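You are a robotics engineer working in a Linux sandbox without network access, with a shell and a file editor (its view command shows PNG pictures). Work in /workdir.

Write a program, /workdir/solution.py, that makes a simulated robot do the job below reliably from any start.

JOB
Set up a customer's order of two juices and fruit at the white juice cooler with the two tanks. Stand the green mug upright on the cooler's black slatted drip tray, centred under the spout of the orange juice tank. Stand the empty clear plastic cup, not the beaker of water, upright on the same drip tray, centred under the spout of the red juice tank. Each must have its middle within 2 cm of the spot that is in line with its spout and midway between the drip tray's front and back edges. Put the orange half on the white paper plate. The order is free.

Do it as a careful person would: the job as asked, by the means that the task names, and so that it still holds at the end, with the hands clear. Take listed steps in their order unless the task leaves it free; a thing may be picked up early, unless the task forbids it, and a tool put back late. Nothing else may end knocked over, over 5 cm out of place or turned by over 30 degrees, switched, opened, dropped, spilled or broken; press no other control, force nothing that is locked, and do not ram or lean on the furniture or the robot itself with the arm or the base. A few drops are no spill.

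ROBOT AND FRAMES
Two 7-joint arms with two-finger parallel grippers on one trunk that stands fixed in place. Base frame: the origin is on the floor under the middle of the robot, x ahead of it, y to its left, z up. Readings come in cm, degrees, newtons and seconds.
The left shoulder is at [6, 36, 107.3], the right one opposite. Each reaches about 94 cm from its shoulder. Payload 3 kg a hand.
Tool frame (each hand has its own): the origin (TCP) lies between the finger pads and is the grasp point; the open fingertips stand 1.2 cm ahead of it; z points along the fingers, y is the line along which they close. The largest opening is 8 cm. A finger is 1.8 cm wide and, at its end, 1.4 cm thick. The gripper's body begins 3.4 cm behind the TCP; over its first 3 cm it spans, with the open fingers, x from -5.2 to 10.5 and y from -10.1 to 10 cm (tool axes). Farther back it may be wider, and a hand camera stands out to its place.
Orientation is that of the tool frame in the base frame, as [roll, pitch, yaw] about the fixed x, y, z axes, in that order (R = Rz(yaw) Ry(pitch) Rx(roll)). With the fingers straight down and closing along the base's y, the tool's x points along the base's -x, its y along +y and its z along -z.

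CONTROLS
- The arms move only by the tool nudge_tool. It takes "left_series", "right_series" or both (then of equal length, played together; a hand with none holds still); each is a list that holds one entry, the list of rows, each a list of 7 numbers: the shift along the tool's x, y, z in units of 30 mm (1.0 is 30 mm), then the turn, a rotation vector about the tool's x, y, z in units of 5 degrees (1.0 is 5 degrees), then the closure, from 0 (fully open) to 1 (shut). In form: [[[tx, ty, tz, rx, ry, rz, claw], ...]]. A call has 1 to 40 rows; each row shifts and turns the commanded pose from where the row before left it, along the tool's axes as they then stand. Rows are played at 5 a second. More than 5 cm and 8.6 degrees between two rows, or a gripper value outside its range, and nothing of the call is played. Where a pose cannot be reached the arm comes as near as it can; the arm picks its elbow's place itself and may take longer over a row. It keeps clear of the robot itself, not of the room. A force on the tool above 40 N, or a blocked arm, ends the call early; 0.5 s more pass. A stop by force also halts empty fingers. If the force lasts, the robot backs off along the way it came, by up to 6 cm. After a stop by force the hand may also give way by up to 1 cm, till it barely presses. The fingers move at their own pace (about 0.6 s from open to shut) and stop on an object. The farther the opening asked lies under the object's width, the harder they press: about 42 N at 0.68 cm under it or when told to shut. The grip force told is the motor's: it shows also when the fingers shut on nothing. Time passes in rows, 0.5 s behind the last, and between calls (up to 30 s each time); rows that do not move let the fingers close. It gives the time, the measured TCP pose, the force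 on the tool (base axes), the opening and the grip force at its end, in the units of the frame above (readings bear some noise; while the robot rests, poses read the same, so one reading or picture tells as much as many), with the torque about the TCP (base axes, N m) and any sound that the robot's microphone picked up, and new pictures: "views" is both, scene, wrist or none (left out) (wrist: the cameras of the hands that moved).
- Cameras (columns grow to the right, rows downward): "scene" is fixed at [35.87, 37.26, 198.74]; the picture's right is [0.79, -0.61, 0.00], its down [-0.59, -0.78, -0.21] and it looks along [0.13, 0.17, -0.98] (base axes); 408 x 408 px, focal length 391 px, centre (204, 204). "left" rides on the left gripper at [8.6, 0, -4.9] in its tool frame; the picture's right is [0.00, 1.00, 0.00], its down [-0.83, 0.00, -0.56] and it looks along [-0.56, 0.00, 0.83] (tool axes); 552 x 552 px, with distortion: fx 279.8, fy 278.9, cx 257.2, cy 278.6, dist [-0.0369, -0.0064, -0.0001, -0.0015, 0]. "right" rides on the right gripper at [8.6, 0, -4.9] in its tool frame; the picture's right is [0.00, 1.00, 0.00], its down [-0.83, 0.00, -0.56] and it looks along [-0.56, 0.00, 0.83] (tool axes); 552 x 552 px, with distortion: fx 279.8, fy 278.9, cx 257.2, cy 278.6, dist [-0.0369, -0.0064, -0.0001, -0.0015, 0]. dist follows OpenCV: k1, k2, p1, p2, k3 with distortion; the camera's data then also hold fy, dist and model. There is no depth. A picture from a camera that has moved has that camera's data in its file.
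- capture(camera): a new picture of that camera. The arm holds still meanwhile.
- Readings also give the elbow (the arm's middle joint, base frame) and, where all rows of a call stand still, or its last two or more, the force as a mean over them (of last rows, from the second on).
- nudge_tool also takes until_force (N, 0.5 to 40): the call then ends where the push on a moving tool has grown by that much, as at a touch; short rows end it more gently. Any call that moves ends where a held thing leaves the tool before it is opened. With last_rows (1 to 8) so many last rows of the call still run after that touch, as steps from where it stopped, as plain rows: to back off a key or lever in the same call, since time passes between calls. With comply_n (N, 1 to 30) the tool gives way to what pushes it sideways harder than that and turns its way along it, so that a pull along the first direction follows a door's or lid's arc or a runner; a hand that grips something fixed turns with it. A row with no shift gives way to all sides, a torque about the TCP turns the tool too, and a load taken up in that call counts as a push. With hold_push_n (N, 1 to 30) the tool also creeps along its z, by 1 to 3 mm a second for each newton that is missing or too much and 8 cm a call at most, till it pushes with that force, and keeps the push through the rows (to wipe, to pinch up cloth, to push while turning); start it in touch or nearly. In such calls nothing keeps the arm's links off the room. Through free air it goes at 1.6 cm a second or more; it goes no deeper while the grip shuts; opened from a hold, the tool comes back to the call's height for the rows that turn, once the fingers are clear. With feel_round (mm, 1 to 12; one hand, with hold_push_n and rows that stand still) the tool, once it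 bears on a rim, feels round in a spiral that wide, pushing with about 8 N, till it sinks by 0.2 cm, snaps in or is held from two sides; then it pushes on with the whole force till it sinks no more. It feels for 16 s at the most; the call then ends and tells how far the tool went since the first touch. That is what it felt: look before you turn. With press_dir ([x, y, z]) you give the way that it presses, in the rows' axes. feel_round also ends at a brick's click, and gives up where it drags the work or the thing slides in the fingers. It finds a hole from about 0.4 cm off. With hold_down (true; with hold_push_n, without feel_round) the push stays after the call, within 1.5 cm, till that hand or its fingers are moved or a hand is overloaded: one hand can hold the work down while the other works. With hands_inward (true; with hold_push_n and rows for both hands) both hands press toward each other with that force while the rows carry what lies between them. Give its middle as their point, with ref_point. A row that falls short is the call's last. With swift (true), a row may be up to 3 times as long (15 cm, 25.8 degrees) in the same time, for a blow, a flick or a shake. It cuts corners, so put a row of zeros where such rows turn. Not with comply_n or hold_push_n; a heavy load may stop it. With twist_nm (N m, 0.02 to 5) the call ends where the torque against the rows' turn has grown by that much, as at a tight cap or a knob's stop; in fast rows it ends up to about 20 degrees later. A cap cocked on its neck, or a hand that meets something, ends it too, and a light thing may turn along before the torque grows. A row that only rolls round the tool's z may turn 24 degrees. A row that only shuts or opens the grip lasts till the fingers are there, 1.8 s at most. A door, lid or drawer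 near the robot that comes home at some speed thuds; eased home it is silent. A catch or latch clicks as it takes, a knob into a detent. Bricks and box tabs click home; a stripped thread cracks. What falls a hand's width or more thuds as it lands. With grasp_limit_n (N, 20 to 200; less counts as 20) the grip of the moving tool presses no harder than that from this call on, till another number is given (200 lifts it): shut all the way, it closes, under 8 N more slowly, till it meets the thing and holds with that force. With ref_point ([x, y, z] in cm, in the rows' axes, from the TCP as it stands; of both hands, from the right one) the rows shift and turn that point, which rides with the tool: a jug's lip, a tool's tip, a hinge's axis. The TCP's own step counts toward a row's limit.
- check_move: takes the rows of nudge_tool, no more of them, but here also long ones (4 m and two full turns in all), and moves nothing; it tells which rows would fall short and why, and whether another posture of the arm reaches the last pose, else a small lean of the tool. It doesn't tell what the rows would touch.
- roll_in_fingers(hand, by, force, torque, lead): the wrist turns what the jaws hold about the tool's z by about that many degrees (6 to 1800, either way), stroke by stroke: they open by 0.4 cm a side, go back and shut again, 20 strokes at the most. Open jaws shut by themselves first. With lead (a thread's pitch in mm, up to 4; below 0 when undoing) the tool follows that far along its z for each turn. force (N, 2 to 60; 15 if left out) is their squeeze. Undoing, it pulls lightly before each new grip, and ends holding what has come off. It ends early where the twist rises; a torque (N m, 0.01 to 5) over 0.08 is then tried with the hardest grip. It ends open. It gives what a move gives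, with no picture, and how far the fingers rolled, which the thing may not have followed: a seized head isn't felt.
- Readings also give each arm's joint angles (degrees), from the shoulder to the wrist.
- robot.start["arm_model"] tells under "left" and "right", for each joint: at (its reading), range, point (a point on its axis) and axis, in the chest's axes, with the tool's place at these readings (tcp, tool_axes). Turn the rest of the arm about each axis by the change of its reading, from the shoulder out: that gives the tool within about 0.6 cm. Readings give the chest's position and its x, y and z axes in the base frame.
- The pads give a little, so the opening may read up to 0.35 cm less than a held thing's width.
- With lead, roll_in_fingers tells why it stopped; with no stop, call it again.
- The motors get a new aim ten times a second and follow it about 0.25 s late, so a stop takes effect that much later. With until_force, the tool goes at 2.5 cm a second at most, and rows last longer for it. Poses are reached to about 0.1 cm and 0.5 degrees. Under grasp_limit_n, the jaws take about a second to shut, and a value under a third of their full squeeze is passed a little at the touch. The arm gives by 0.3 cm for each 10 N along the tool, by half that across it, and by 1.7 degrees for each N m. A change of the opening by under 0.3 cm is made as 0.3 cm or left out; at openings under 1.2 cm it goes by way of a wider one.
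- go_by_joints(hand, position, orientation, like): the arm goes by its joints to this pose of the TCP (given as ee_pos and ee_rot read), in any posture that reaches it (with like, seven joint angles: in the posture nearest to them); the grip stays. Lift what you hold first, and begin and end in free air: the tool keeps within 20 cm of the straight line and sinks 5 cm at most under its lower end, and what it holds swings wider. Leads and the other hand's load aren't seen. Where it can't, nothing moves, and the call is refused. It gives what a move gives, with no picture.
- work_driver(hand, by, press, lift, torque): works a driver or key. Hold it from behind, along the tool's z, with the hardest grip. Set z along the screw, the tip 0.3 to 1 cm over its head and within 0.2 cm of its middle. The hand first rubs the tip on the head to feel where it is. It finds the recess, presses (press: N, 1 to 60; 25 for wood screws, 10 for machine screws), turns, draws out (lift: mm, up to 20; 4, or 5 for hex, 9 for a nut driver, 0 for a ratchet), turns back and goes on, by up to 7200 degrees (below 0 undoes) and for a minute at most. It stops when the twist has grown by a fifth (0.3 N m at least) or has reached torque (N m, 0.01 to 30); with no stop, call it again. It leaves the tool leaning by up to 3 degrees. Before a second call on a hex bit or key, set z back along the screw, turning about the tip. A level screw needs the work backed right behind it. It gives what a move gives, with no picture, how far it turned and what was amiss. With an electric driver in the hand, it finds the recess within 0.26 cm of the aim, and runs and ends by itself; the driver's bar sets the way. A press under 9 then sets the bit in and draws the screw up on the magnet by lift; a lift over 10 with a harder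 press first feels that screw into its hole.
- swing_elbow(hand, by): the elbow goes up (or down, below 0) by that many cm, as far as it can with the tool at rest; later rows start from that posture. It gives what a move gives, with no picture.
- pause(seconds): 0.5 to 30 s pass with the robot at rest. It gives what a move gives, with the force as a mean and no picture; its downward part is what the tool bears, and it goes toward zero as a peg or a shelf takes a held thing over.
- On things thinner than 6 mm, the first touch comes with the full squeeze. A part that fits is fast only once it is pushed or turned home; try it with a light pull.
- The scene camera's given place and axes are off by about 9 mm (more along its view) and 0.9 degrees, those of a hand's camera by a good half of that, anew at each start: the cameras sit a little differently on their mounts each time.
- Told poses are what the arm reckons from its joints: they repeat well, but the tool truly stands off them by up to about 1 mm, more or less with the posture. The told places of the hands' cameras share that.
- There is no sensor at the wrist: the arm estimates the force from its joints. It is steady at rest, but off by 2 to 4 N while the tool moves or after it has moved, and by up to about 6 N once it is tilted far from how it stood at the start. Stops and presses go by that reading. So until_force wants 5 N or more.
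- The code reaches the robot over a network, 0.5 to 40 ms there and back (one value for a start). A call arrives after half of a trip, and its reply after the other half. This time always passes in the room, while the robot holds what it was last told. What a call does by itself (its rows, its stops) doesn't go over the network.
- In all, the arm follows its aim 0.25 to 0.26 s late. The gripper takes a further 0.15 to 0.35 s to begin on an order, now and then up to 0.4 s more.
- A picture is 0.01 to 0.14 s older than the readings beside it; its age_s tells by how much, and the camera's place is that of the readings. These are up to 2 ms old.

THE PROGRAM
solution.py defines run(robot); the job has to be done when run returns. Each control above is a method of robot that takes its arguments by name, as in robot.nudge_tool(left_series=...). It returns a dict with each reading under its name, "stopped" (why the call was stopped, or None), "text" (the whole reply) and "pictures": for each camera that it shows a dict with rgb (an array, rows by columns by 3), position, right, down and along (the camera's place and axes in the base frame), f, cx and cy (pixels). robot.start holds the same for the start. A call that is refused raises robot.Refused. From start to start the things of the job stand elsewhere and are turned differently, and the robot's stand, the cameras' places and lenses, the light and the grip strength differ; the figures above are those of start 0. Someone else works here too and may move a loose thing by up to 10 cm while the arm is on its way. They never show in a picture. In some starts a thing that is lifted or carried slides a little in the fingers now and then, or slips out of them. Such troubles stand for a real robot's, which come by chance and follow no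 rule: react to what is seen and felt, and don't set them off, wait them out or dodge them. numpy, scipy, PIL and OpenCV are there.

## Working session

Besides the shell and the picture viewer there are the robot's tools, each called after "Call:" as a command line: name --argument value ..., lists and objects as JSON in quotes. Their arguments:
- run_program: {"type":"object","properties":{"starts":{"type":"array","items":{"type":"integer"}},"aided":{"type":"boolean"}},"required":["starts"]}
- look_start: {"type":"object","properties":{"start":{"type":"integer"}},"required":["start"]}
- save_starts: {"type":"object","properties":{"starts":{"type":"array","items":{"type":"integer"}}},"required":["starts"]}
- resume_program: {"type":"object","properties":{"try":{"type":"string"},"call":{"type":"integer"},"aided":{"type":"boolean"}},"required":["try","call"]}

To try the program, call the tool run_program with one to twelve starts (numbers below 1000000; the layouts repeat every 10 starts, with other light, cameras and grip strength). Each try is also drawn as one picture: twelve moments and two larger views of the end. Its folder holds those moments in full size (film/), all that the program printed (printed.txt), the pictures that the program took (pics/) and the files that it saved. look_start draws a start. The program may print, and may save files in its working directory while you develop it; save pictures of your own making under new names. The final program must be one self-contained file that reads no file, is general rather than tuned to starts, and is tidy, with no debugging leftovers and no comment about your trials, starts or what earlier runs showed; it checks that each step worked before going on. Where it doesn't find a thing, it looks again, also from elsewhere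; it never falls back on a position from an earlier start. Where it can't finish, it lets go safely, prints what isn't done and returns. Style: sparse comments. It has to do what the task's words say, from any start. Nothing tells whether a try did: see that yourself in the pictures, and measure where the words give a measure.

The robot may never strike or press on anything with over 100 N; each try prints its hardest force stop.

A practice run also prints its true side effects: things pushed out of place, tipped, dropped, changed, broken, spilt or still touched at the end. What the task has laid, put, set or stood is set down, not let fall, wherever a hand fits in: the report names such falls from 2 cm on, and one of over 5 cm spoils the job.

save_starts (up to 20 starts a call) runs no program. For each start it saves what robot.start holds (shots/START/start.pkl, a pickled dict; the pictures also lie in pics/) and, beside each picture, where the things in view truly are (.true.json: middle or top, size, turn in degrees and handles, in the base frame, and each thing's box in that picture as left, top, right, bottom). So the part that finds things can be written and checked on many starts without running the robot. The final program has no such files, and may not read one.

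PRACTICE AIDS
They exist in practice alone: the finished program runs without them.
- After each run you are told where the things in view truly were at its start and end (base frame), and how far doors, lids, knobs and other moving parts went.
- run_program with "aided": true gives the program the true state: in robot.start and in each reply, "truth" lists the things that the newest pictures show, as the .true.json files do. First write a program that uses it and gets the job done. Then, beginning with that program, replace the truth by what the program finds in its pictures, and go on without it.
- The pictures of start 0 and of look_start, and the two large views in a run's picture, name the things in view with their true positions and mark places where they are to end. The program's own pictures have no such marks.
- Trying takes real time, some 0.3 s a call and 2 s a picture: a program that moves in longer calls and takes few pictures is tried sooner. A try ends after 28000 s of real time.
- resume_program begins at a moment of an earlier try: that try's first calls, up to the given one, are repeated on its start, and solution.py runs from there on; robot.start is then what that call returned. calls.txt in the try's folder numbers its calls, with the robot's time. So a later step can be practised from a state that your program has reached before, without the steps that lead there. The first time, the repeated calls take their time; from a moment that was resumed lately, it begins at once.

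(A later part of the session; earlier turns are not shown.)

View /tmp/last.png

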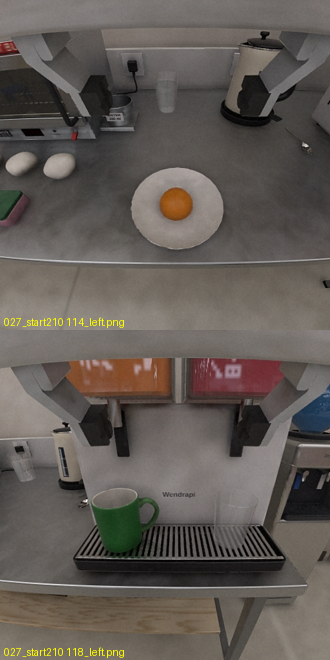

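```bash
cd /workdir && cat build.sh && wc -l src/*.py && cat src/a_head.py && cat src/b_eyes.py
```

```text
#!/bin/sh
cd /workdir && cat src/a_head.py src/b_eyes.py src/c_room.py src/d_job.py > solution.py
[ "$1" = dev ] && cat src/z_dev.py >> solution.py
python3 -c "import ast;ast.parse(open('/workdir/solution.py').read())" && wc -l solution.py
  197 src/a_head.py
  418 src/b_eyes.py
  401 src/c_room.py
  561 src/d_job.py
   58 src/z_aid.py
   99 src/z_dev.py
   23 src/z_ik.py
   22 src/z_res.py
 1779 total
"""Stands the mug and the clear cup under the juice cooler's spouts and puts the orange half on the plate.

Lengths are in cm, angles in degrees. Planning is done in the cooler's frame: the origin lies on the
floor under the middle of the drip tray, x points into the counter, y along it to the left, z up.
"""
import contextlib
import functools
import heapq
import itertools
from collections import namedtuple

import cv2
import numpy as np
from scipy import ndimage, optimize
from scipy.spatial.transform import Rotation

HANDS = ("left", "right")
UP = np.array([0.0, 0.0, 1.0])

COUNTER_Z = 80.0
COUNTER_EDGE = -7.5
TRAY_Z = 84.2
TRAY_HALF = np.array([5.3, 18.9])
SLAT_PITCH = 1.1
PADDLE_X, PADDLE_Z = 4.0, 99.9
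SPOUT_SPREAD = 10.0
PLATE_FLOOR = 0.45
COOLER_BOXES = (
    ((-5.5, -19.3, 0.0), (6.0, 19.3, TRAY_Z)),
    ((5.7, -20.2, 0.0), (42.0, 20.2, 108.5)),
    ((0.2, -20.2, 108.0), (38.0, 20.2, 144.0)),
)
UNSURVEYED_BOXES = (
    ((0.2, -300.0, 0.0), (300.0, -20.2, 300.0)),
    ((10.0, 116.0, 0.0), (300.0, 300.0, 300.0)),
    ((63.0, -300.0, 0.0), (300.0, 300.0, 300.0)),
)
SPOUT_BOXES = (
    ((3.5, -1.3, 99.7), (6.0, 1.3, 108.0)),
    ((1.3, -1.3, 104.5), (4.0, 1.3, 108.0)),
)

Kind = namedtuple("Kind", "radius height ring")
KINDS = {
    "cup": Kind(3.75, 9.6, 3.63),
    "mug": Kind(3.9, 9.5, 3.9),
    "orange": Kind(3.4, 3.4, 3.4),
    "plate": Kind(8.9, 1.8, 8.85),
    "beaker": Kind(4.0, 12.0, 3.9),
}
WATER_LEVEL = 8.9
HANDLE_REACH = 7.7
HANDLE_LOOP = np.array([(5.3, 8.0), (6.6, 7.2), (7.15, 5.5), (6.6, 3.8), (5.3, 3.0)])
MUG_RINGS = ((3.2, 0.0), (3.7, 0.4), (3.9, 9.5))
CUP_TAPER, CUP_BASE = 5.5, 2.83
MAX_OPENING = 8.0


class Trouble(Exception):
    """A step did not work; the job looks again and tries anew."""


class Blocked(Trouble):
    """A thing cannot be moved as things stand."""


def turned(spin):
    return cv2.Rodrigues(np.asarray(spin, float))[0]


def about_z(angle):
    return turned(np.radians(angle) * UP)


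def toward(angle):
    angle = np.radians(angle)
    return np.stack([np.cos(angle), np.sin(angle), np.zeros_like(angle)], axis=-1)


def bearing(vector):
    return np.degrees(np.arctan2(vector[1], vector[0]))


def angle_between(a, b):
    return abs((a - b + 180) % 360 - 180)


def lattice(*axes):
    return np.stack(np.meshgrid(*axes, indexing="ij"), axis=-1).astype(float)


def ground_at(points, margin=0.0):
    return np.where((np.abs(points[..., :2]) < TRAY_HALF + margin).all(axis=-1), TRAY_Z, COUNTER_Z)


def attitude(heading, tilt, lean=0.0, camera_on_top=False):
    """Tool axes for fingers that point `tilt` off straight down, towards `heading`."""
    axes = Rotation.from_euler("yxz", [180 - tilt, lean, heading], degrees=True).as_matrix()
    return axes @ about_z(180) if camera_on_top else axes


class Pose(namedtuple("Pose", "p R")):
    def moved(self, shift):
        return Pose(self.p + shift, self.R)

    def at(self, x=None, y=None, z=None):
        return Pose(np.array([old if new is None else new for old, new in zip(self.p, (x, y, z))]), self.R)

    def out(self, points):
        return points @ self.R.T + self.p

    def into(self, points):
        return (points - self.p) @ self.R

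    def turn_to(self, other):
        return Rotation.from_matrix(self.R.T @ other.R).as_rotvec()

    def relative(self, other):
        return Pose(self.into(other.p), self.R.T @ other.R)

    def then(self, other):
        return Pose(self.out(other.p), self.R @ other.R)

    def steps_to(self, other, step, turn):
        spin = self.turn_to(other)
        count = max(np.linalg.norm(other.p - self.p) / step, np.degrees(np.linalg.norm(spin)) / turn)
        count = max(1, int(np.ceil(count)))
        return [Pose(self.p + (other.p - self.p) * part, self.R @ turned(spin * part))
                for part in np.arange(1, count + 1) / count]

    def along(self, way, step, turn):
        return [pose for a, b in zip([self, *way], way) for pose in a.steps_to(b, step, turn)]


class Thing(namedtuple("Thing", "name foot handle guessed", defaults=(None, False))):
    """`foot` is the middle of the underside, `handle` the bearing of the mug's handle, which may be `guessed`."""

    @property
    def kind(self):
        return KINDS[self.name]

    @property
    def middle(self):
        """The foot of the middle of its outline, handle and all."""
        if self.handle is None:
            return self.foot
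        return self.foot + (HANDLE_REACH - self.kind.radius) / 2 * toward(self.handle)

    def pillars(self):
        """Upright cylinders (foot, radius, height) that enclose it."""
        body = [(self.foot, self.kind.radius, self.kind.height)]
        if self.handle is None:
            return body
        return body + [(self.foot + reach * toward(self.handle) + 2 * UP, 1.0, 7.0) for reach in (5, HANDLE_REACH - 1)]

    def points(self):
        ring = toward(np.arange(0, 360, 30.0))
        return np.vstack([foot + radius * ring + z * UP
                          for foot, radius, height in self.pillars() for z in (0, height / 2, height)])


def tipped(x, y, heading, tilt):
    """The pose of the mug's foot when its middle is over x, y and its mouth is tipped towards `heading`."""
    radius, height, _ = KINDS["mug"]
    axes = about_z(heading) @ turned((0, np.radians(tilt), 0))
    foot = np.array([x, y, 0]) - height / 2 * axes[:, 2] * (1, 1, 0)
    return Pose(foot + (ground_at(foot) + (radius - 0.15) * abs(axes[2, 0])) * UP, axes)


# ---------------------------------------------------------------- the robot's shape

def box_points(low, high, step=2.0):
    return lattice(*[np.linspace(a, b, 2 + int((b - a) / step)) for a, b in zip(low, high)]).reshape(-1, 3)


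HAND_POINTS = np.vstack([
    box_points((-2.0, -9.2, -10.0), (2.0, 9.2, -3.5), 2.6),
    lattice((-1.0, 1.0), (-10.1, 10.1), (-10.0, -7.8, -5.6, -3.5)).reshape(-1, 3),
    box_points((-5.2, -1.7, -8.3), (-3.0, 1.7, -4.3)),
    [(x, y, z) for x, z in ((5.0, -7.8), (7.5, -6.3), (9.2, -4.6), (10.6, -6.6), (9.0, -8.2)) for y in (-1.6, 1.6)],
])
WRIST_BALLS = np.array([*((0, 0, z, 4.7) for z in (-13, -17, -21, -25)), (0, -7, -14, 2.5), (0, 7, -14, 2.5)])
HAND_BALLS = np.array([(0, 0, -2, 5.0), (0, -7, -6.5, 4.5), (0, 7, -6.5, 4.5), (7.5, 0, -6.5, 4.0), (0, 0, -12, 6.0)])
# The forearm as balls: how far inward along the sixth joint's axis, how far back from the wrist, and the radius.
FOREARM_BALLS = np.array([(0, 0, 6), (7.5, 0, 6), (7.5, 9, 4), (4, 17, 5.5), (0, 24, 6), (0, 31, 6.5), (0, 38, 9)])
WRIST_BACK, WRIST_OFFSET, ARM_SPAN = 20.7, 8.8, (18.0, 71.9)
SHOULDER_RADIUS = 7.0
EASY_POSTURE = np.array([-45.0, -10, 0, 120, 0, 70, -30])
CAMERA_AT = np.array([8.6, 0.0, -4.9])


def finger_parts(opening):
    """Corner points of both fingers' tips and shanks in the tool frame."""
    tip = lattice((-0.9, 0.9), opening / 2 + np.array([0.0, 1.45]), (-0.6, 1.2)).reshape(-1, 3)
    knuckle = lattice((-1.2, 1.2), opening / 2 + np.array([0.9, 2.7]), (-3.4, -2.0)).reshape(-1, 3)
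    shank = np.vstack([tip[(tip[:, 2] < 0) & (tip[:, 1] > opening / 2)], knuckle])
    return [part * (1, side, 1) for side in (-1, 1) for part in (tip, shank)]


# ---------------------------------------------------------------- pictures

def blurred(image, sigma):
    return cv2.GaussianBlur(image, (0, 0), sigma)


def sample(layer, pixels):
    flat = np.resize(pixels.astype(np.float32).reshape(-1, 2), (pixels.size // 2048 + 1, 1024, 2))
    values = cv2.remap(layer, flat, None, cv2.INTER_LINEAR, borderMode=cv2.BORDER_REPLICATE)
    return values.reshape(-1, *layer.shape[2:])[:pixels.size // 2].reshape(*pixels.shape[:-1], *layer.shape[2:])


def normals_of(line):
    """Unit vectors across a run of pixels."""
    along = np.gradient(line, axis=-2)
    return along[..., ::-1] * (1, -1) / (np.linalg.norm(along, axis=-1, keepdims=True) + 1e-9)


def polish(score, guess, scales):
    """Climbs to the nearest maximum of `score`."""
    simplex = np.vstack([guess, guess + np.diag(scales)])
    best = optimize.minimize(lambda values: -score(values), guess, method="Nelder-Mead",
                             options=dict(initial_simplex=simplex, xatol=0.01, fatol=1e-4))
    return best.x, -best.fun


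class View:
    """A picture with its camera's lens and its pose in the given frame."""

    def __init__(self, picture, frame):
        self.rgb = picture["rgb"].astype(np.float32)
        self.shade = np.log(self.rgb.mean(axis=2) + 8)
        axes = np.column_stack([picture[key] for key in ("right", "down", "along")])
        self.camera = frame.relative(Pose(np.array(picture["position"]), axes))
        self.focus = np.array([picture["f"], picture.get("fy", picture["f"])])
        self.centre = np.array([picture["cx"], picture["cy"]])
        self.lens = picture.get("dist", np.zeros(5))
        self.free = np.zeros(self.shade.shape, np.float32)
        self.free[3:-3, 3:-3] = 1

    def image_of(self, local):
        k1, k2, p1, p2, k3 = self.lens
        depth = np.maximum(local[..., 2], 0.01)
        x, y = np.clip(local[..., 0] / depth, -9, 9), np.clip(local[..., 1] / depth, -9, 9)
        square = np.minimum(x * x + y * y, 2.5)
        radial = 1 + square * (k1 + square * (k2 + square * k3))
        bent = np.stack([x * radial + 2 * p1 * x * y + p2 * (square + 2 * x * x),
                         y * radial + 2 * p2 * x * y + p1 * (square + 2 * y * y)], axis=-1)
        return bent * self.focus + self.centre

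    def pixels(self, points):
        return self.image_of(self.camera.into(points))

    def sees(self, points):
        return sample(self.free, self.pixels(points)) > 0.5

    def behind_cooler(self, points):
        sights = np.linspace(self.camera.p, points, 30)[:-2]
        return np.any([((sights > low) & (sights < high)).all(axis=-1) for low, high in COOLER_BOXES], axis=(0, 1))

    def grain(self):
        """How the edges and lines run at each pixel, as a doubled angle; faint ones count nearly in full."""
        dy, dx = np.gradient(blurred(self.shade, 0.85))
        noise = np.percentile(dx * dx + dy * dy, 35)
        tensor = blurred(np.dstack([dx * dx - dy * dy, 2 * dx * dy, dx * dx + dy * dy]), 1.4)
        return tensor[..., :2] / (tensor[..., 2:] + noise) * self.free[..., None]

    def tints(self):
        cast = np.median((self.rgb + 8) / np.exp(self.shade)[..., None], axis=(0, 1))
        red, green, blue = np.moveaxis(blurred(self.rgb, 0.8) / cast, 2, 0)
        orange = np.minimum((red - blue) / (red + 10) - 0.4, (red - green) / (red + 10) - 0.15)
        return {"mug": np.clip(((green - np.maximum(red, blue)) / (green + 10) - 0.12) / 0.15, 0, 1),
                "orange": np.clip(orange / 0.15, 0, 1), "water": np.log((blue + 8) / (red + 8))}

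    def follows(self, line):
        """How well the picture's edges follow each run of points."""
        at = self.pixels(line)
        x, y = np.moveaxis(normals_of(at), -1, 0)
        grain = sample(self.grain, at)
        return (grain[..., 0] * (x * x - y * y) + grain[..., 1] * 2 * x * y).mean(axis=-1)

    def shows(self, layer, points):
        return sample(layer * self.free, self.pixels(points)).mean(axis=-1)

    def beside(self, points, margin):
        """0 where these points' hull shows, and `margin` pixels round it; else 1."""
        outline = cv2.convexHull(self.pixels(points).reshape(-1, 2).round().astype(np.int32))
        mask = cv2.fillConvexPoly(np.ones_like(self.free), outline, 0)
        return cv2.polylines(mask, [outline], True, 0, 2 * margin + 1)

    def mask_hand(self, pose, opening):
        for part in [*finger_parts(opening), box_points((-3, -5.5, -3.4), (2.9, 5.5, -3.0))]:
            self.free *= self.beside(pose.out(part), 4)


def camera_fix(view, pose, opening):
    """How a hand's camera really sits on its mount, from where the dark finger pads show, and how well that fits."""
    inner, outer = opening / 2 + 0.35, opening / 2 + 1.02
    corners = np.array([(0.96, inner, 0.85), (0.96, outer, 0.85), (0.96, outer, -0.61),
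                        (-0.96, outer, -0.61), (-0.96, inner, -0.61)])
    pad = np.vstack([np.linspace(a, b, count + 2)[1:-1] for a, b, count in zip(corners, corners[1:], (4, 10, 10, 4))])
    pads = view.camera.into(pose.out(np.stack([pad, pad[::-1] * (1, -1, 1)])))
    across = normals_of(view.image_of(pads))

    def contrast(shade, local, reach):
        at = view.image_of(local)
        step = sample(shade, at + reach * across) - sample(shade, at - reach * across)
        return np.tanh(step / 0.8).mean(axis=-1)

    shifts = lattice(*[np.arange(-1.8, 1.81, 0.15)] * 3).reshape(-1, 1, 1, 3)
    rough = contrast(blurred(view.shade, 2), pads - shifts, 4.0).min(axis=-1)
    shade = blurred(view.shade, 1)
    values, fit = polish(lambda v: contrast(shade, Pose(v[:3], about_z(v[3])).into(pads), 1.5).mean(),
                         np.r_[shifts[rough.argmax()].ravel(), 0.0], (0.08, 0.08, 0.08, 0.4))
    return Pose(values[:3], about_z(values[3])), fit


# ---------------------------------------------------------------- finding the cooler

def find_tray(views):
    """The cooler's frame, roughly, from the slats of its drip tray; None if they don't show."""
    cell = 0.25
    plane = lattice(np.arange(15, 125, cell), np.arange(-100, 100, cell), [TRAY_Z])[:, :, 0]
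    ripples = []
    for view in views:
        shade = sample(view.shade, view.pixels(plane))
        ripples.append(np.clip(shade - blurred(shade, 2), -0.15, 0.15) * view.sees(plane))
    window = lattice(*[np.arange(-24.0, 25)] * 2, [0])[:, :, 0]
    best = (0.3, None)
    for heading in np.arange(-85.0, 86, 5):
        phase = (2 * np.pi / SLAT_PITCH * plane @ toward(heading + 90)).astype(np.float32)
        wave = np.dstack([np.cos(phase), np.sin(phase)])
        echoes = [blurred(ripple[..., None] * wave, 5)[::4, ::4] for ripple in ripples]
        strength = np.linalg.norm(echoes, axis=-1).max(axis=0)
        beyond = (np.abs(window @ about_z(heading))[..., :2] - TRAY_HALF).max(axis=2)
        inside, around = beyond < -0.7, (beyond > 0.7) & (beyond < 4)
        fit = cv2.filter2D(np.tanh(strength / 0.03), -1, inside / inside.sum() - around / around.sum())
        if fit.max() > best[0]:
            best = fit.max(), Pose(plane[::4, ::4].reshape(-1, 3)[fit.argmax()] * (1, 1, 0), about_z(heading))
    return best[1]


def cooler_edges():
    """Pairs of points on the dark and the light side of the tray's and the paddles' edges."""
    back, side = TRAY_HALF
    edges = [((back, -16, TRAY_Z), (back, 16, TRAY_Z), (0.4, 0, 0)),
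             ((-back, -16, TRAY_Z), (-back, 16, TRAY_Z), (0.3, 0, 0))]
    for sign in (1, -1):
        y = sign * SPOUT_SPREAD
        edges += [((-4, sign * side, TRAY_Z), (4, sign * side, TRAY_Z), (0, sign * 0.35, 0)),
                  ((PADDLE_X, y - 0.7, PADDLE_Z), (PADDLE_X, y + 0.7, PADDLE_Z), (0, 0, -0.4))]
        edges += [((PADDLE_X, y + flank, PADDLE_Z + 0.5), (PADDLE_X, y + flank, PADDLE_Z + 3), (0, lighter, 0))
                  for flank, lighter in ((1.1, 0.4), (-1.1, -0.4))]
    return np.array([[np.linspace(a, b, 8) + way * np.array(lighter) for a, b, lighter in edges] for way in (-1, 1)])


def fit_cooler(view):
    """From a view of its front: the cooler's frame and the y of each juice's spout, or None."""
    def contrast(points):
        values = sample(shade, view.pixels(points))
        return np.tanh((values[..., 1, :, :] - values[..., 0, :, :]) / 0.5).mean(axis=(-1, -2))

    def frame(x, y, turn):
        return Pose(np.array([x, y, 0.0]), about_z(turn))

    def score(values):
        """The last value is a nod of the camera on its mount, which would otherwise pass for a change in distance."""
        nod = turned(np.radians(values[3]) * view.camera.R[:, 0])
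        return contrast((frame(*values[:3]).out(edges) - view.camera.p) @ nod + view.camera.p)

    edges, shade, steps = cooler_edges(), blurred(view.shade, 1), (0.15, 0.15, 0.7, 0.3)
    shifts, fits = lattice(*[np.arange(-6, 6.1, 0.3)] * 2, [0]).reshape(-1, 1, 1, 1, 3), []
    for turn in np.arange(-7.5, 7.6, 1.5):
        rough = contrast(edges @ about_z(turn).T + shifts)
        fits.append(polish(score, np.r_[shifts[rough.argmax()].ravel()[:2], turn, 0.0], steps))
    values, fit = polish(score, max(fits, key=lambda found: found[1])[0], steps)
    site, yellowness = frame(*values[:3]), {}
    for y in (SPOUT_SPREAD, -SPOUT_SPREAD):
        tank = site.out(box_points((1, y - 5, 110.5), (1, y + 5, 114)))
        if fit < 0.65 or not view.sees(tank).any():
            return None
        red, green, blue = np.median(sample(view.rgb, view.pixels(tank[view.sees(tank)])), axis=0)
        yellowness[y] = (green - blue) / (red + 1)
    if max(yellowness.values()) - min(yellowness.values()) < 0.08:
        return None
    return site, dict(zip(("red", "orange"), sorted(yellowness, key=yellowness.get)))


# ---------------------------------------------------------------- finding the things

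def arc(feet, radius, height, middle, half, count):
    angles = np.asarray(middle)[..., None] + half * (np.arange(count) * 2 + 1 - count) / count
    return feet[:, None] + radius * toward(angles) + height * UP


def wall_outline(view, feet, low, high, height):
    """The two side lines of an upright cone, and the bearing and half the width of the wall that shows."""
    eye = view.camera.p - feet
    facing = bearing(eye.T)
    half = np.degrees(np.arccos(np.minimum((low + (high - low) * eye[:, 2] / height) / np.hypot(*eye[:, :2].T), 1)))
    part = np.linspace(0.15, 0.9, 6)[:, None]
    sides = [feet[:, None] + (low + (high - low) * part) * toward(facing + way * half)[:, None] + height * part * UP
             for way in (1, -1)]
    return sides, facing, half


def vessel_fit(view, feet, low, high, height):
    sides = wall_outline(view, feet, low, high, height)[0]
    return 0.7 * view.follows(arc(feet, high, height, 0.0, 180, 28)) + 0.15 * sum(map(view.follows, sides))


def cup_fit(view, feet):
    """A faint rim and sides. From low down the base tells more than the rim; on the tray the cup lightens the slots."""
    _, height, ring = KINDS["cup"]
    edges = vessel_fit(view, feet, CUP_BASE, ring, height)
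    sides, facing, half = wall_outline(view, feet, CUP_BASE, ring, height)
    if feet[0, 2] < TRAY_Z - 1:
        if view.camera.p[2] > COUNTER_Z + height + 15:
            return edges
        base = view.follows(arc(feet, CUP_BASE, 0.0, facing, 75, 10))
        return 0.5 * edges + 0.1 * sum(map(view.follows, sides)) + 0.3 * base
    pitch = int(SLAT_PITCH * view.focus[0] / np.linalg.norm(feet.mean(axis=0) - view.camera.p)) | 1
    slots = cv2.morphologyEx(blurred(view.shade, 0.7), cv2.MORPH_OPEN, np.ones((pitch, pitch)))

    def lightness(out):
        line = np.hstack([arc(feet, CUP_BASE + out, 0.0, facing, 75, 8),
                          arc(feet, CUP_BASE + 0.2 + out, 2.0, facing, 2 * half[:, None], 2)])
        return sample(slots, view.pixels(line))

    return 0.6 * edges + 0.55 * np.tanh((lightness(-0.5) - lightness(0.5)) / 0.4).mean(axis=-1)


def beaker_fit(view, feet):
    """A taller clear vessel with a water surface that is bluer than what is round it."""
    _, height, ring = KINDS["beaker"]
    facing, blue = bearing((view.camera.p - feet).T), view.tints["water"]
    wall = np.hstack([arc(feet, CUP_BASE, z, facing, 60, 4) for z in (3.0, 5.5)])
    surface, around = (view.shows(blue, arc(feet, radius, WATER_LEVEL, 0.0, 180, 8)) for radius in (2.4, 5.0))
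    water = np.tanh((surface - np.maximum(view.shows(blue, wall), around)) / 0.04)
    level = view.follows(arc(feet, 3.3, WATER_LEVEL, 0.0, 180, 20))
    base = view.follows(arc(feet, CUP_BASE, 0.0, facing, 75, 8))
    return 0.5 * vessel_fit(view, feet, CUP_BASE, ring, height) + 0.25 * level + 0.2 * base + 0.25 * water


def mug_fit(view, feet):
    """A rim over a green wall, with no green inside it."""
    radius, height, _ = KINDS["mug"]
    facing, green = bearing((view.camera.p - feet).T), view.tints["mug"]
    wall = np.hstack([arc(feet, radius, z, facing, 60, 5) for z in (3.0, 7.5)])
    colour = view.shows(green, wall) - view.shows(green, arc(feet, 2.6, height, 0.0, 180, 8))
    return 0.5 * vessel_fit(view, feet, radius - 0.2, radius, height) + 0.5 * colour


def plate_fit(view, feet):
    """A rim that is lighter inside than outside, but for where the steel glares."""
    _, height, ring = KINDS["plate"]
    rim = arc(feet, ring, height, 0.0, 180, 32)
    seen = view.sees(rim)
    inside, outside = (sample(view.shade, view.pixels(arc(feet, ring + way, height, 0.0, 180, 32)))
                       for way in (-0.6, 0.6))
    lighter = np.tanh((inside - outside) / 0.15)
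    lighter = (np.maximum(lighter, -0.4 * lighter) * seen).mean(axis=-1)
    return (view.follows(rim) + lighter) / 2 / np.maximum(seen.mean(axis=-1), 0.45)


def dome_outline(view, feet, radius):
    sight = feet - view.camera.p
    span = np.linalg.norm(sight, axis=1)[:, None, None]
    sight = sight[:, None] / span
    level = np.cross(sight, UP)
    level /= np.linalg.norm(level, axis=-1, keepdims=True) + 1e-9
    around = toward(np.arange(0, 360, 18.0))
    ball = around[:, :1] * level + around[:, 1:2] * np.cross(level, sight)
    ball = ball * np.sqrt(np.maximum(1 - (radius / span) ** 2, 0)) - sight * radius / span
    base = around[:, :1] * level + around[:, 1:2] * np.cross(UP, level)
    return feet[:, None] + radius * np.where(ball[..., 2:] > 0, ball, base)


def orange_fit(view, feet):
    """Orange inside a dome's outline and not around it."""
    shows = [view.shows(view.tints["orange"], dome_outline(view, feet, KINDS["orange"].radius * scale))
             for scale in (0.5, 0.85, 0.97, 1.05, 1.2)]
    return sum(shows[:3]) / 3 - sum(shows[3:]) / 2


FITS = {"plate": plate_fit, "orange": orange_fit, "mug": mug_fit, "beaker": beaker_fit, "cup": cup_fit}
FOUND = {"plate": 0.48, "orange": 0.35, "mug": 0.45, "beaker": 0.3, "cup": 0.45}
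SURE = {"plate": 0.5, "orange": 0.55, "mug": 0.72, "cup": 0.5}
COUNTER_GRID = lattice(np.arange(COUNTER_EDGE, 54, 0.4), np.arange(21, 102, 0.4), [COUNTER_Z])[:, :, 0]
TRAY_GRID = lattice(np.arange(-5, 3, 0.4), np.arange(-18, 18, 0.4), [TRAY_Z])[:, :, 0]


def fit_map(view, name, feet, taken):
    """The fit at each of these feet that no other thing has taken, and the share of the thing that would show there."""
    flat, kind = feet.reshape(-1, 3), KINDS[name]
    share = view.sees(arc(flat, kind.radius, kind.height, 0.0, 180, 12)).mean(axis=1)
    share[share < 0.3] = 0
    for other in taken:
        apart = np.linalg.norm((flat - other.foot)[:, :2], axis=1) - kind.radius - other.kind.radius
        if name == "beaker":
            share[apart < 0.5] = 0
        elif "plate" not in (name, other.name):
            share[apart < -1.5] = 0
    fit = np.zeros(len(flat))
    if share.any():
        fit[share > 0] = FITS[name](view, flat[share > 0])
    return fit.reshape(feet.shape[:-1]), share.reshape(feet.shape[:-1])


def agreed_map(views, name, feet, taken):
    """The fit over several views; the near ones count most."""
    total, weight = 0.0, 0.25
    for view in views:
        fit, share = fit_map(view, name, feet, taken)
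        share = share * np.minimum(45 / np.linalg.norm(feet - view.camera.p, axis=-1), 1.2) ** 3
        total, weight = total + ndimage.maximum_filter(fit * share, 3), weight + ndimage.maximum_filter(share, 3)
    return blurred(total / weight, 0.6)


def search(views, name, taken, grids):
    """The thing wherever it stands on these grids of feet, or None."""
    best = (FOUND[name], None)
    for feet in grids:
        score = agreed_map(views, name, feet, taken)
        if name == "cup" and feet is COUNTER_GRID:
            score[ndimage.maximum_filter(agreed_map(views, "beaker", feet, taken), 9) > score - 0.1] = 0
        if score.max() > best[0]:
            best = score.max(), feet.reshape(-1, 3)[score.argmax()]
    if best[1] is None:
        return None
    return mug_at(views, best[1]) if name == "mug" else Thing(name, best[1])


def pinpoint(view, thing, reach, taken):
    """The thing as one close view shows it, within `reach` of where it should be, or None."""
    name, offsets = thing.name, np.arange(-reach, reach + 0.01, 0.25)
    around = thing.foot + lattice(offsets, offsets, [0]).reshape(-1, 3)
    on_tray = (np.abs(around[:, :2]) < TRAY_HALF).all(axis=1)
    on_counter = (around[:, 0] > COUNTER_EDGE) & (around[:, 1] > TRAY_HALF[1] + 2)
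    best = (SURE[name], None)
    for feet, z in ((around[on_tray], TRAY_Z), (around[on_counter], COUNTER_Z)):
        feet[:, 2] = z
        fit = fit_map(view, name, feet, taken)[0] if len(feet) else np.zeros(1)
        if fit.max() > best[0] - 0.15:
            guess = feet[fit.argmax(), :2]
            place, top = polish(lambda xy: FITS[name](view, np.array([[*xy, z]]))[0], guess, (0.1, 0.1))
            if top > best[0]:
                best = top, np.array([*place, z])
    if best[1] is None:
        return None
    return mug_at([view], best[1], thing) if name == "mug" else Thing(name, best[1])


def mug_at(views, foot, known=None):
    """The mug with its handle where green shows beside its body; where none does, as it was known."""
    bearings = np.arange(-180.0, 180, 5)
    loop = foot + toward(bearings)[:, None] * HANDLE_LOOP[:, :1] + HANDLE_LOOP[:, 1:] * UP
    loop = np.hstack([loop + aside * toward(bearings + 90)[:, None] for aside in (-0.45, 0, 0.45)])
    body, votes = foot + (Thing("mug", foot).points() - foot) * (1.1, 1.1, 1), 0.0
    for view in views:
        green = sample((view.tints["mug"] - 0.25) * view.beside(body, 2) * view.free, view.pixels(loop))
        votes = votes + (green * ~view.behind_cooler(loop)).mean(axis=1)
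    votes = ndimage.gaussian_filter1d(votes, 1.0, mode="wrap")
    off = angle_between(bearings, known.handle if known else bearings)
    stayed = known and np.linalg.norm(foot - known.foot) < 2 and votes[off < 15].max() > -0.08
    if stayed and not known.guessed:
        votes[off > 40] -= 0.08
    if votes.max() > 0.2:
        return Thing("mug", foot, bearings[votes.argmax()])
    return known._replace(foot=foot) if stayed else Thing("mug", foot, bearings[(votes - 0.002 * off).argmax()], True)


def fallen_mug(views, near):
    """How the mug leans or lies about here, as the arguments of `tipped`; None if no fallen mug shows."""
    def score(values):
        """The wall overlaps the green, and the pale ends follow the edges; the underside is the smaller one."""
        pose, total = tipped(*values[:3], min(values[3], 90)), 0.0
        rings = pose.out(shape)
        for view, green in zip(views, greens):
            wall, eye = view.free * (1 - view.beside(rings, 0)), pose.into(view.camera.p)[2]
            if not 0 < eye < KINDS["mug"].height:
                wall *= view.beside(rings[0 if eye <= 0 else -1], 0)
            total += 2 * np.vdot(wall, green) / (wall.sum() + green.sum() + 1)
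            total += 0.2 * view.follows(rings[[0, -1]]).sum()
        return total / len(views) - 0.01 * max(values[3] - 90, 0)

    shape = np.array([radius * toward(np.arange(0, 360, 15.0)) + z * UP for radius, z in MUG_RINGS])
    around = near + lattice(*[np.arange(-15, 15.1)] * 2, [5]).reshape(-1, 3)
    middle = around[sum(sample(blurred(view.tints["mug"], 20), view.pixels(around)) for view in views).argmax()]
    greens = [view.tints["mug"] * view.free * (1 - view.beside(box_points(middle - 8, middle + 8, 20), 0))
              for view in views]
    fits = [polish(score, np.r_[middle[:2], heading, tilt], (1, 1, 15, -15))
            for heading in range(-180, 180, 45) for tilt in (45, 90)]
    values, fit = max(fits, key=lambda found: found[1])
    return np.r_[values[:3], min(values[3], 90)] if fit > 0.92 and values[3] > 20 else None


def bare_counter(view):
    """The pixels that show nothing but the steel top: smooth, of its hue and joined to its front strip."""
    top = box_points((COUNTER_EDGE + 1, 21, COUNTER_Z), (56, 112, COUNTER_Z), 3)
    top = top[view.sees(top)]
    if len(top) < 20:
        return np.zeros_like(view.free)
    at = view.pixels(top)
    dy, dx = np.gradient(blurred(view.shade, 1.3))
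    slope = np.hypot(dx, dy)
    hue = np.log(blurred(view.rgb, 2) + 8)
    hue -= hue.mean(axis=2, keepdims=True)
    smooth = ((slope < 0.008 + 2 * np.median(sample(slope, at))) & (view.free > view.beside(top, 6))
              & (np.linalg.norm(hue - np.median(sample(hue, at), axis=0), axis=2) < 0.12))
    smooth = ndimage.binary_opening(smooth, iterations=3)
    parts, _ = ndimage.label(smooth)
    column, row = at[top[:, 0] < max(top[:, 0].min() + 6, 14)].round().astype(int).T
    return ndimage.binary_dilation(np.isin(parts, parts[row, column]) & smooth, iterations=2).astype(np.float32)
```

```bash
cd /workdir && cat src/c_room.py
```

```text
# ---------------------------------------------------------------- what is in the way

def outside_by(beyond):
    return np.linalg.norm(np.maximum(beyond, 0), axis=-1) + np.minimum(beyond.max(axis=-1), 0)


def from_things(points, things):
    least = np.full(points.shape[:-1], np.inf)
    for foot, radius, height in (pillar for thing in things for pillar in thing.pillars()):
        away = points - foot
        beyond = np.stack([np.hypot(away[..., 0], away[..., 1]) - radius, away[..., 2] - height], axis=-1)
        least = np.minimum(least, outside_by(beyond))
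    return least


class Room:
    """Distances to the cooler, to the known things and to whatever else stands on the counter."""

    CELL, BORDER = 1.5, 9
    VOXELS = lattice(np.arange(COUNTER_EDGE + 3, 63, CELL), np.arange(24, 116, CELL),
                     np.arange(COUNTER_Z + 0.5, 106, CELL))

    def __init__(self):
        self.spouts = {}
        self.things = {}
        self.glasses = []
        self.slack = 0.0
        self.empty, self.filled, self.hidden = np.zeros((3, *self.VOXELS.shape[:-1]), bool)
        self.gather_clutter()

    def others(self, *names):
        return [thing for name, thing in self.things.items() if name not in names]

    def carve(self, view):
        """Space is empty where the bare counter shows through it; known things hide what lies behind them."""
        plain = view.free.copy()
        for thing in self.things.values():
            plain *= view.beside(thing.points(), 5) if view.sees(thing.points()).any() else 1
        plain *= view.beside(box_points((*COOLER_BOXES[1][0][:2], COUNTER_Z), COOLER_BOXES[1][1], 10), 5)
        at = view.pixels(self.VOXELS)
        bare, shown = sample(bare_counter(view), at) > 0.5, sample(plain, at) > 0.5
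        self.empty |= bare & shown
        self.filled |= shown
        self.hidden |= view.sees(self.VOXELS) & ~shown
        for thing in self.things.values():
            self.empty |= np.linalg.norm((self.VOXELS - thing.foot)[..., :2], axis=-1) < thing.kind.radius + 1.5
        self.gather_clutter()

    def note_glasses(self, views):
        """The counter shows through clear vessels, so whatever looks like one is noted apart."""
        self.glasses = []
        for _ in range(6):
            glass = search(views, "beaker", [*self.things.values(), *self.glasses], [COUNTER_GRID[15:, 12:]])
            if not glass:
                break
            self.glasses.append(glass)

    def gather_clutter(self):
        unseen = ~self.hidden & (self.VOXELS[..., 2] < 102)
        standing = np.logical_and.accumulate(~self.empty & (self.filled | unseen), axis=2)
        standing = np.pad(standing, ((self.BORDER, self.BORDER), (self.BORDER, self.BORDER), (0, self.BORDER)))
        inside, outside = ndimage.distance_transform_edt(standing), ndimage.distance_transform_edt(~standing)
        self.clutter = self.CELL * np.where(standing, 0.5 - inside, outside - 0.5)

    def boxes(self):
        spouts = [np.add(box, (0, y, 0)) for y in self.spouts.values() for box in SPOUT_BOXES]
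        return [*COOLER_BOXES, *UNSURVEYED_BOXES, *spouts]

    def distance(self, points, skip=()):
        cells = (points - self.VOXELS[0, 0, 0]) / self.CELL + (self.BORDER, self.BORDER, 0)
        least = ndimage.map_coordinates(self.clutter, np.moveaxis(cells, -1, 0), order=1, mode="nearest")
        least = np.minimum(least, from_things(points, self.glasses)) + self.slack
        for low, high in self.boxes():
            least = np.minimum(least, outside_by(np.maximum(low - points, points - high)))
        return np.minimum(least, from_things(points, self.others(*skip)))

    def gaps(self, points, skip=()):
        """Distances as above, or to the counter itself."""
        counter = np.hypot(np.maximum(COUNTER_EDGE - points[..., 0], 0), np.maximum(points[..., 2] - COUNTER_Z, 0))
        return np.minimum(self.distance(points, skip), counter)

    def ball_gaps(self, balls):
        return (self.gaps(balls[..., :3]) - balls[..., 3]).min(axis=-1)

    def hand_gaps(self, poses, opening, skip=()):
        """The gap that the hand keeps at each pose."""
        return np.hstack([self.distance(placed(poses, np.vstack(finger_parts(opening))), skip),
                          self.gaps(placed(poses, HAND_POINTS), skip),
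                          self.gaps(placed(poses, WRIST_BALLS[:, :3]), skip) - WRIST_BALLS[:, 3]]).min(axis=1)


def placed(poses, points):
    return np.array([pose.out(points) for pose in poses])


def after_getaway(gaps):
    """The least of these gaps; getting away from a tight start doesn't count."""
    return gaps[np.argmax(np.append(np.diff(gaps) < -0.05, True)):].min()


# ---------------------------------------------------------------- moving

FOREARM_ROOM, AMPLE_ROOM = 0.8, 7.0
HELD_WIDTH = {"cup": (0.12, 1.6), "mug": (0.12, 1.6), "orange": (4.5, 7.5)}
RESTS = ((32, 68, 118, 20), (15, 78, 118, 45), (38, 52, 120, 0), (0, 80, 122, 70))


def joint_steps(corners, step):
    return [joints for a, b in zip(corners, corners[1:])
            for joints in np.linspace(a, b, 2 + int(np.abs(b - a).max() / step))[1:]]


class Arm:
    def __init__(self, job, hand):
        self.job, self.hand = job, hand
        self.side = 1 if hand == "left" else -1
        self.model = {key: np.array(value) for key, value in job.robot.start["arm_model"][hand].items()}
        self.chest = Pose(np.array(job.state["chest position"]), np.array(job.state["chest axes"]).T)
        self.claw = 0.0
        self.parked = False
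        self.dice = np.random.default_rng(0)
        self.fix, self.fix_fit = Pose(np.zeros(3), np.eye(3)), 0.5

    def reading(self, name):
        return self.job.state[f"{self.hand}_{name}"]

    @property
    def other(self):
        return self.job.arms[1 - HANDS.index(self.hand)]

    @property
    def joints(self):
        return np.array(self.reading("joint angles"))

    @property
    def pose(self):
        axes = Rotation.from_euler("xyz", self.reading("ee_rot"), degrees=True).as_matrix()
        return self.job.site.relative(Pose(np.array(self.reading("ee_pos")), axes))

    @property
    def shoulder(self):
        return self.job.site.into(self.chest.out(self.model["point"][0]))

    def view(self, picture=None):
        view = View(picture or self.job.robot.capture(camera=self.hand)["pictures"][self.hand], self.job.site)
        opening = self.reading("width")
        if opening > MAX_OPENING - 0.3:
            fix, fit = camera_fix(view, self.pose, opening)
            if fit > self.fix_fit:
                self.fix, self.fix_fit = fix, fit
        view.camera = view.camera.then(self.fix)
        view.mask_hand(self.pose, opening)
        return view

    def ease(self, pose):
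        """How far the arm is from being fully folded or fully stretched."""
        inward = self.shoulder - (pose.p - WRIST_BACK * pose.R[:, 2])
        along = inward @ pose.R[:, 2]
        span = np.hypot(along, np.sqrt(max(inward @ inward - along ** 2, 0)) - WRIST_OFFSET)
        return min(span - ARM_SPAN[0], ARM_SPAN[1] - span)

    def chain(self, joints):
        """The joints' points and axes and the tool's pose at these joint angles."""
        link, points, axes = self.job.site.relative(self.chest), [], []
        for point, axis, angle in zip(self.model["point"], self.model["axis"], np.radians(joints - self.model["at"])):
            points.append(link.out(point))
            axes.append(link.R @ axis)
            turn = turned(axis * angle)
            link = link.then(Pose(point - turn @ point, turn))
        return np.array(points), np.array(axes), link.then(Pose(self.model["tcp"], self.model["tool_axes"].T))

    def leverage(self, joints):
        """The tool's pose, and how each joint shifts (in m) and turns it."""
        points, axes, tool = self.chain(joints)
        return tool, np.vstack([np.cross(axes, tool.p - points).T / 100, axes.T])

    def solve(self, joints, goal, rounds=8):
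        """The joint angles for the goal that lie nearest to these, or None."""
        low, high = self.model["range"].T
        for _ in range(rounds):
            tool, effect = self.leverage(joints)
            miss = np.r_[(goal.p - tool.p) / 100, tool.R @ tool.turn_to(goal)]
            if np.linalg.norm(miss) < 0.004:
                break
            for _ in range(2):
                step = np.degrees(effect.T @ np.linalg.solve(effect @ effect.T + 1e-4 * np.eye(6), miss))
                effect = effect * ((joints + step > low) & (joints + step < high))
            joints = np.clip(joints + np.clip(step, -20, 20), low, high)
        return joints if np.linalg.norm(miss) < 0.015 else None

    def postures(self, way, joints=None):
        """The joint angles along the way, as the arm moves them as little as it can, and whether it gets to the end."""
        found = [self.joints if joints is None else joints]
        for goal in self.pose.along(way, 2.5, 6):
            joints = self.solve(found[-1], goal)
            if joints is None:
                return found, False
            found.append(joints)
        return found, True

    def swings(self):
        """Other postures for the present pose, each with how much higher its elbow lies."""
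        def rise(joints):
            return self.chain(joints)[0][3, 2] - self.chain(self.joints)[0][3, 2]

        for way in (1, -1):
            joints = self.joints
            for _ in range(6):
                idle = 12 * np.linalg.svd(self.leverage(joints)[1])[2][-1]
                idle *= np.sign(way * (rise(joints + idle) - rise(joints - idle)))
                swung = self.solve(np.clip(joints + idle, *self.model["range"].T), self.pose)
                if swung is None or way * (rise(swung) - rise(joints)) < 0.2:
                    break
                joints = swung
                yield rise(joints), joints

    def balls(self, joints):
        """The forearm and then the hand as balls: x, y, z and radius."""
        points, axes, tool = self.chain(joints)
        back = axes[4] * np.sign(axes[4] @ (points[3] - points[5]))
        forearm = points[5] + FOREARM_BALLS[:, :2] @ (-self.side * axes[5], back)
        return np.c_[np.vstack([forearm, tool.out(HAND_BALLS[:, :3])]), np.r_[FOREARM_BALLS[:, 2], HAND_BALLS[:, 3]]]

    def forearm_gap(self, postures):
        balls = np.array([self.balls(joints) for joints in postures])
        return after_getaway(self.job.room.ball_gaps(balls[:, :len(FOREARM_BALLS)]))

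    def room_along(self, way, joints=None):
        """The least gap that the forearm keeps on a way that the arm can follow."""
        postures, whole = self.postures(way, joints)
        return self.forearm_gap(postures) if whole else -np.inf

    def gap_to_other(self, postures):
        own = np.array([self.balls(joints) for joints in postures])[:, :, None]
        other = self.other.balls(self.other.joints)
        gaps = np.linalg.norm(own[..., :3] - other[:, :3], axis=-1) - own[..., 3] - other[:, 3]
        return after_getaway(gaps.min(axis=(1, 2)))

    def rows(self, poses):
        return [[*map(float, a.into(b.p) / 3), *map(float, np.degrees(a.turn_to(b)) / 5), self.claw]
                for a, b in zip([self.pose, *poses], poses)]

    def can_follow(self, way):
        postures, whole = self.postures(way)
        if not whole or self.gap_to_other(postures) < 5:
            return False
        try:
            reply = self.job.robot.check_move(**{f"{self.hand}_series": [self.rows(way)]})
        except self.job.robot.Refused:
            return False
        return "fall short" not in reply["text"]

    def play(self, rows, **options):
        self.parked = False
        for first in range(0, len(rows), 40):
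            options[f"{self.hand}_series"] = [rows[first:first + 40]]
            try:
                self.job.state = self.job.robot.nudge_tool(**options)
            except self.job.robot.Refused as refusal:
                return str(refusal)
            if self.job.state["stopped"]:
                return self.job.state["stopped"]
        return None

    def move(self, way, step, **options):
        """Follows a short way and tells why it was stopped, if it was."""
        return self.play(self.rows(self.pose.along(way, step, 1.9 * step)), **options)

    def travel(self, way, step, **options):
        """Follows a long way. The arm picks its own posture, so the forearm's room is checked on the go."""
        poses = self.pose.along(way, step, 1.9 * step)
        while poses:
            self.make_room(poses)
            count = int(max(3 * self.forearm_gap(self.postures(poses)[0]), 5) / step)
            stretch, poses = poses[:count], poses[count:]
            if self.forearm_gap(self.postures(stretch)[0]) < FOREARM_ROOM:
                return "no room for the forearm"
            stopped = self.play(self.rows(stretch), **options)
            if stopped:
                return stopped
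        return None

    def make_room(self, way):
        """Swings the elbow if the forearm has little room on this way and that leaves it more."""
        present = self.room_along(way)
        if present > 3:
            return
        choices = [(min(self.room_along(way, joints), 6) - 0.03 * np.abs(joints - self.joints).max(), rise)
                   for rise, joints in self.swings()
                   if self.forearm_gap([joints]) > 2 and self.gap_to_other([joints]) > 5]
        room, rise = max(choices, default=(-np.inf, 0))
        if room > present + 0.5:
            with contextlib.suppress(self.job.robot.Refused):
                self.job.state = self.job.robot.swing_elbow(hand=self.hand, by=float(rise))

    def arrived(self, pose, within=0.6):
        now = self.pose
        return np.linalg.norm(now.p - pose.p) < within and np.degrees(np.linalg.norm(now.turn_to(pose))) < 5 * within

    def go(self, way, step=4.0, within=0.6, **options):
        stopped = self.travel(way, step, **options)
        if not stopped and not self.arrived(way[-1], within / 2) and self.arrived(way[-1], 4.0):
            stopped = self.move(way[-1:], step / 2, **options)
        if stopped or not self.arrived(way[-1], within):
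            raise Trouble(f"the {self.hand} hand did not get there ({stopped or 'out of reach'})")

    def set_opening(self, opening, **options):
        self.claw = 1 - opening / MAX_OPENING
        self.play([[0, 0, 0, 0, 0, 0, self.claw]] * 3, **options)

    def holds(self, name):
        low, high = HELD_WIDTH[name]
        return low < self.reading("width") < high

    def ways_to(self, goal):
        """Ways for the empty hand: direct, over the top, and round through the aisle."""
        start = self.pose
        high = max(start.p[2], goal.p[2])
        shapes = [[start, goal], [start, start.at(z=high), goal.at(z=high), goal]]
        for z, lane in itertools.product((high, max(high, 110) + 2), (None, -14.0, -22.0)):
            first, last = (pose.at(x=lane and min(lane, pose.p[0]), z=z) for pose in (start, goal))
            shapes += [[start, first, last, goal], [start, start.at(z=z), first, last, goal.at(z=z), goal]]
        for shape in shapes:
            half = len(shape) // 2
            before, after = shape[half - 1], shape[half]
            middle = Pose((before.p + after.p) / 2, before.R @ turned(before.turn_to(after) / 2))
            yield [*shape[1:half], middle, *shape[half:]]
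            if np.linalg.norm(before.turn_to(after)) > np.radians(100):
                yield [*shape[1:half], Pose(middle.p, middle.R @ about_z(180)), *shape[half:]]

    def clear_ways(self, goal, opening):
        """Those of the ways on which the hand keeps its distance."""
        start, room = self.pose, self.job.room
        needed = min(2.0, room.hand_gaps([start, goal], opening).min() - 0.3)
        clear = (way for way in self.ways_to(goal) if room.hand_gaps(start.along(way, 2.5, 10), opening).min() > needed)
        return itertools.islice(clear, 5)

    def route(self, goal):
        return next((way for way in self.clear_ways(goal, self.reading("width"))
                     if self.room_along(way) > 1.5 and self.can_follow(way)), None)

    def roomy(self, postures):
        """Whether the arm keeps well away from everything, with the hand above the counter and ahead of the trunk."""
        balls = np.array([self.balls(joints) for joints in postures])
        middles, radii = balls[:, len(FOREARM_BALLS):, :3], HAND_BALLS[:, 3]
        from_shoulder = middles - self.shoulder
        from_shoulder[..., 2] = np.maximum(from_shoulder[..., 2], 0)
        gaps = [np.linalg.norm(from_shoulder, axis=-1) - radii - SHOULDER_RADIUS,
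                middles[..., 2] - radii - COUNTER_Z, self.job.site.out(middles)[..., 0] + 15]
        gaps = [self.job.room.ball_gaps(balls), *(gap.min(axis=1) for gap in gaps)]
        return min(*map(after_getaway, gaps), self.gap_to_other(postures)) > 5

    def unwind(self, goal):
        """Goes by its joints to an easy posture at the goal, in a roundabout way where the straight one has no room."""
        easy = self.solve(EASY_POSTURE, goal, 40)
        if easy is None or self.arrived(goal, 3.0) and np.abs(easy - self.joints).max() < 25:
            return
        for spread in np.linspace(0, 80, 200):
            bend = np.clip((self.joints + easy) / 2 + self.dice.normal(0, spread, 7), *0.95 * self.model["range"].T)
            corners = [self.joints, bend, easy] if spread else [self.joints, easy]
            if self.roomy([self.joints, *joint_steps(corners, 4)]):
                break
        else:
            return
        # On a long move go_by_joints may take a way of its own, so it is given short ones.
        with contextlib.suppress(self.job.robot.Refused):
            for joints in joint_steps(corners, 30):
                pose = self.job.site.then(self.chain(joints)[2])
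                self.job.state = self.job.robot.go_by_joints(
                    hand=self.hand, position=pose.p.tolist(), like=joints.tolist(),
                    orientation=Rotation.from_matrix(pose.R).as_euler("xyz", degrees=True).tolist())
                if self.job.state["stopped"] or np.abs(self.joints - joints).max() > 15:
                    break

    def park(self):
        """Draws back to the robot's side."""
        rests = [self.job.site.relative(Pose(np.array([x, self.side * y, z]), attitude(self.side * heading, 0)))
                 for x, y, z, heading in RESTS]
        rests = [rest for rest in rests if self.job.room.hand_gaps([rest], MAX_OPENING)[0] > 8]
        for _ in range(4):
            if self.parked or not rests:
                return
            way = next(filter(None, map(self.route, rests)), None)
            if way:
                self.travel(way, 4.0)
            else:
                self.back_away()
            rest = way[-1] if way else rests[0]
            self.unwind(rest)
            self.parked = self.arrived(rest, 3.0)

    def back_away(self):
        """Takes the hand a little way out from whatever it is near."""
        goals = [self.pose.moved((x, y, z)) for x in (-9, -5, 0) for y in (0, -7, 7) for z in (3, 8)]
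        gaps = self.job.room.hand_gaps([*goals, self.pose], self.reading("width"))
        goals = [goal for gap, goal in zip(gaps, goals) if gaps[-1] < 8 and gap > gaps[-1] + 2]
        way = next(filter(None, map(self.route, goals)), None)
        if way:
            self.travel(way, 4.0)
```

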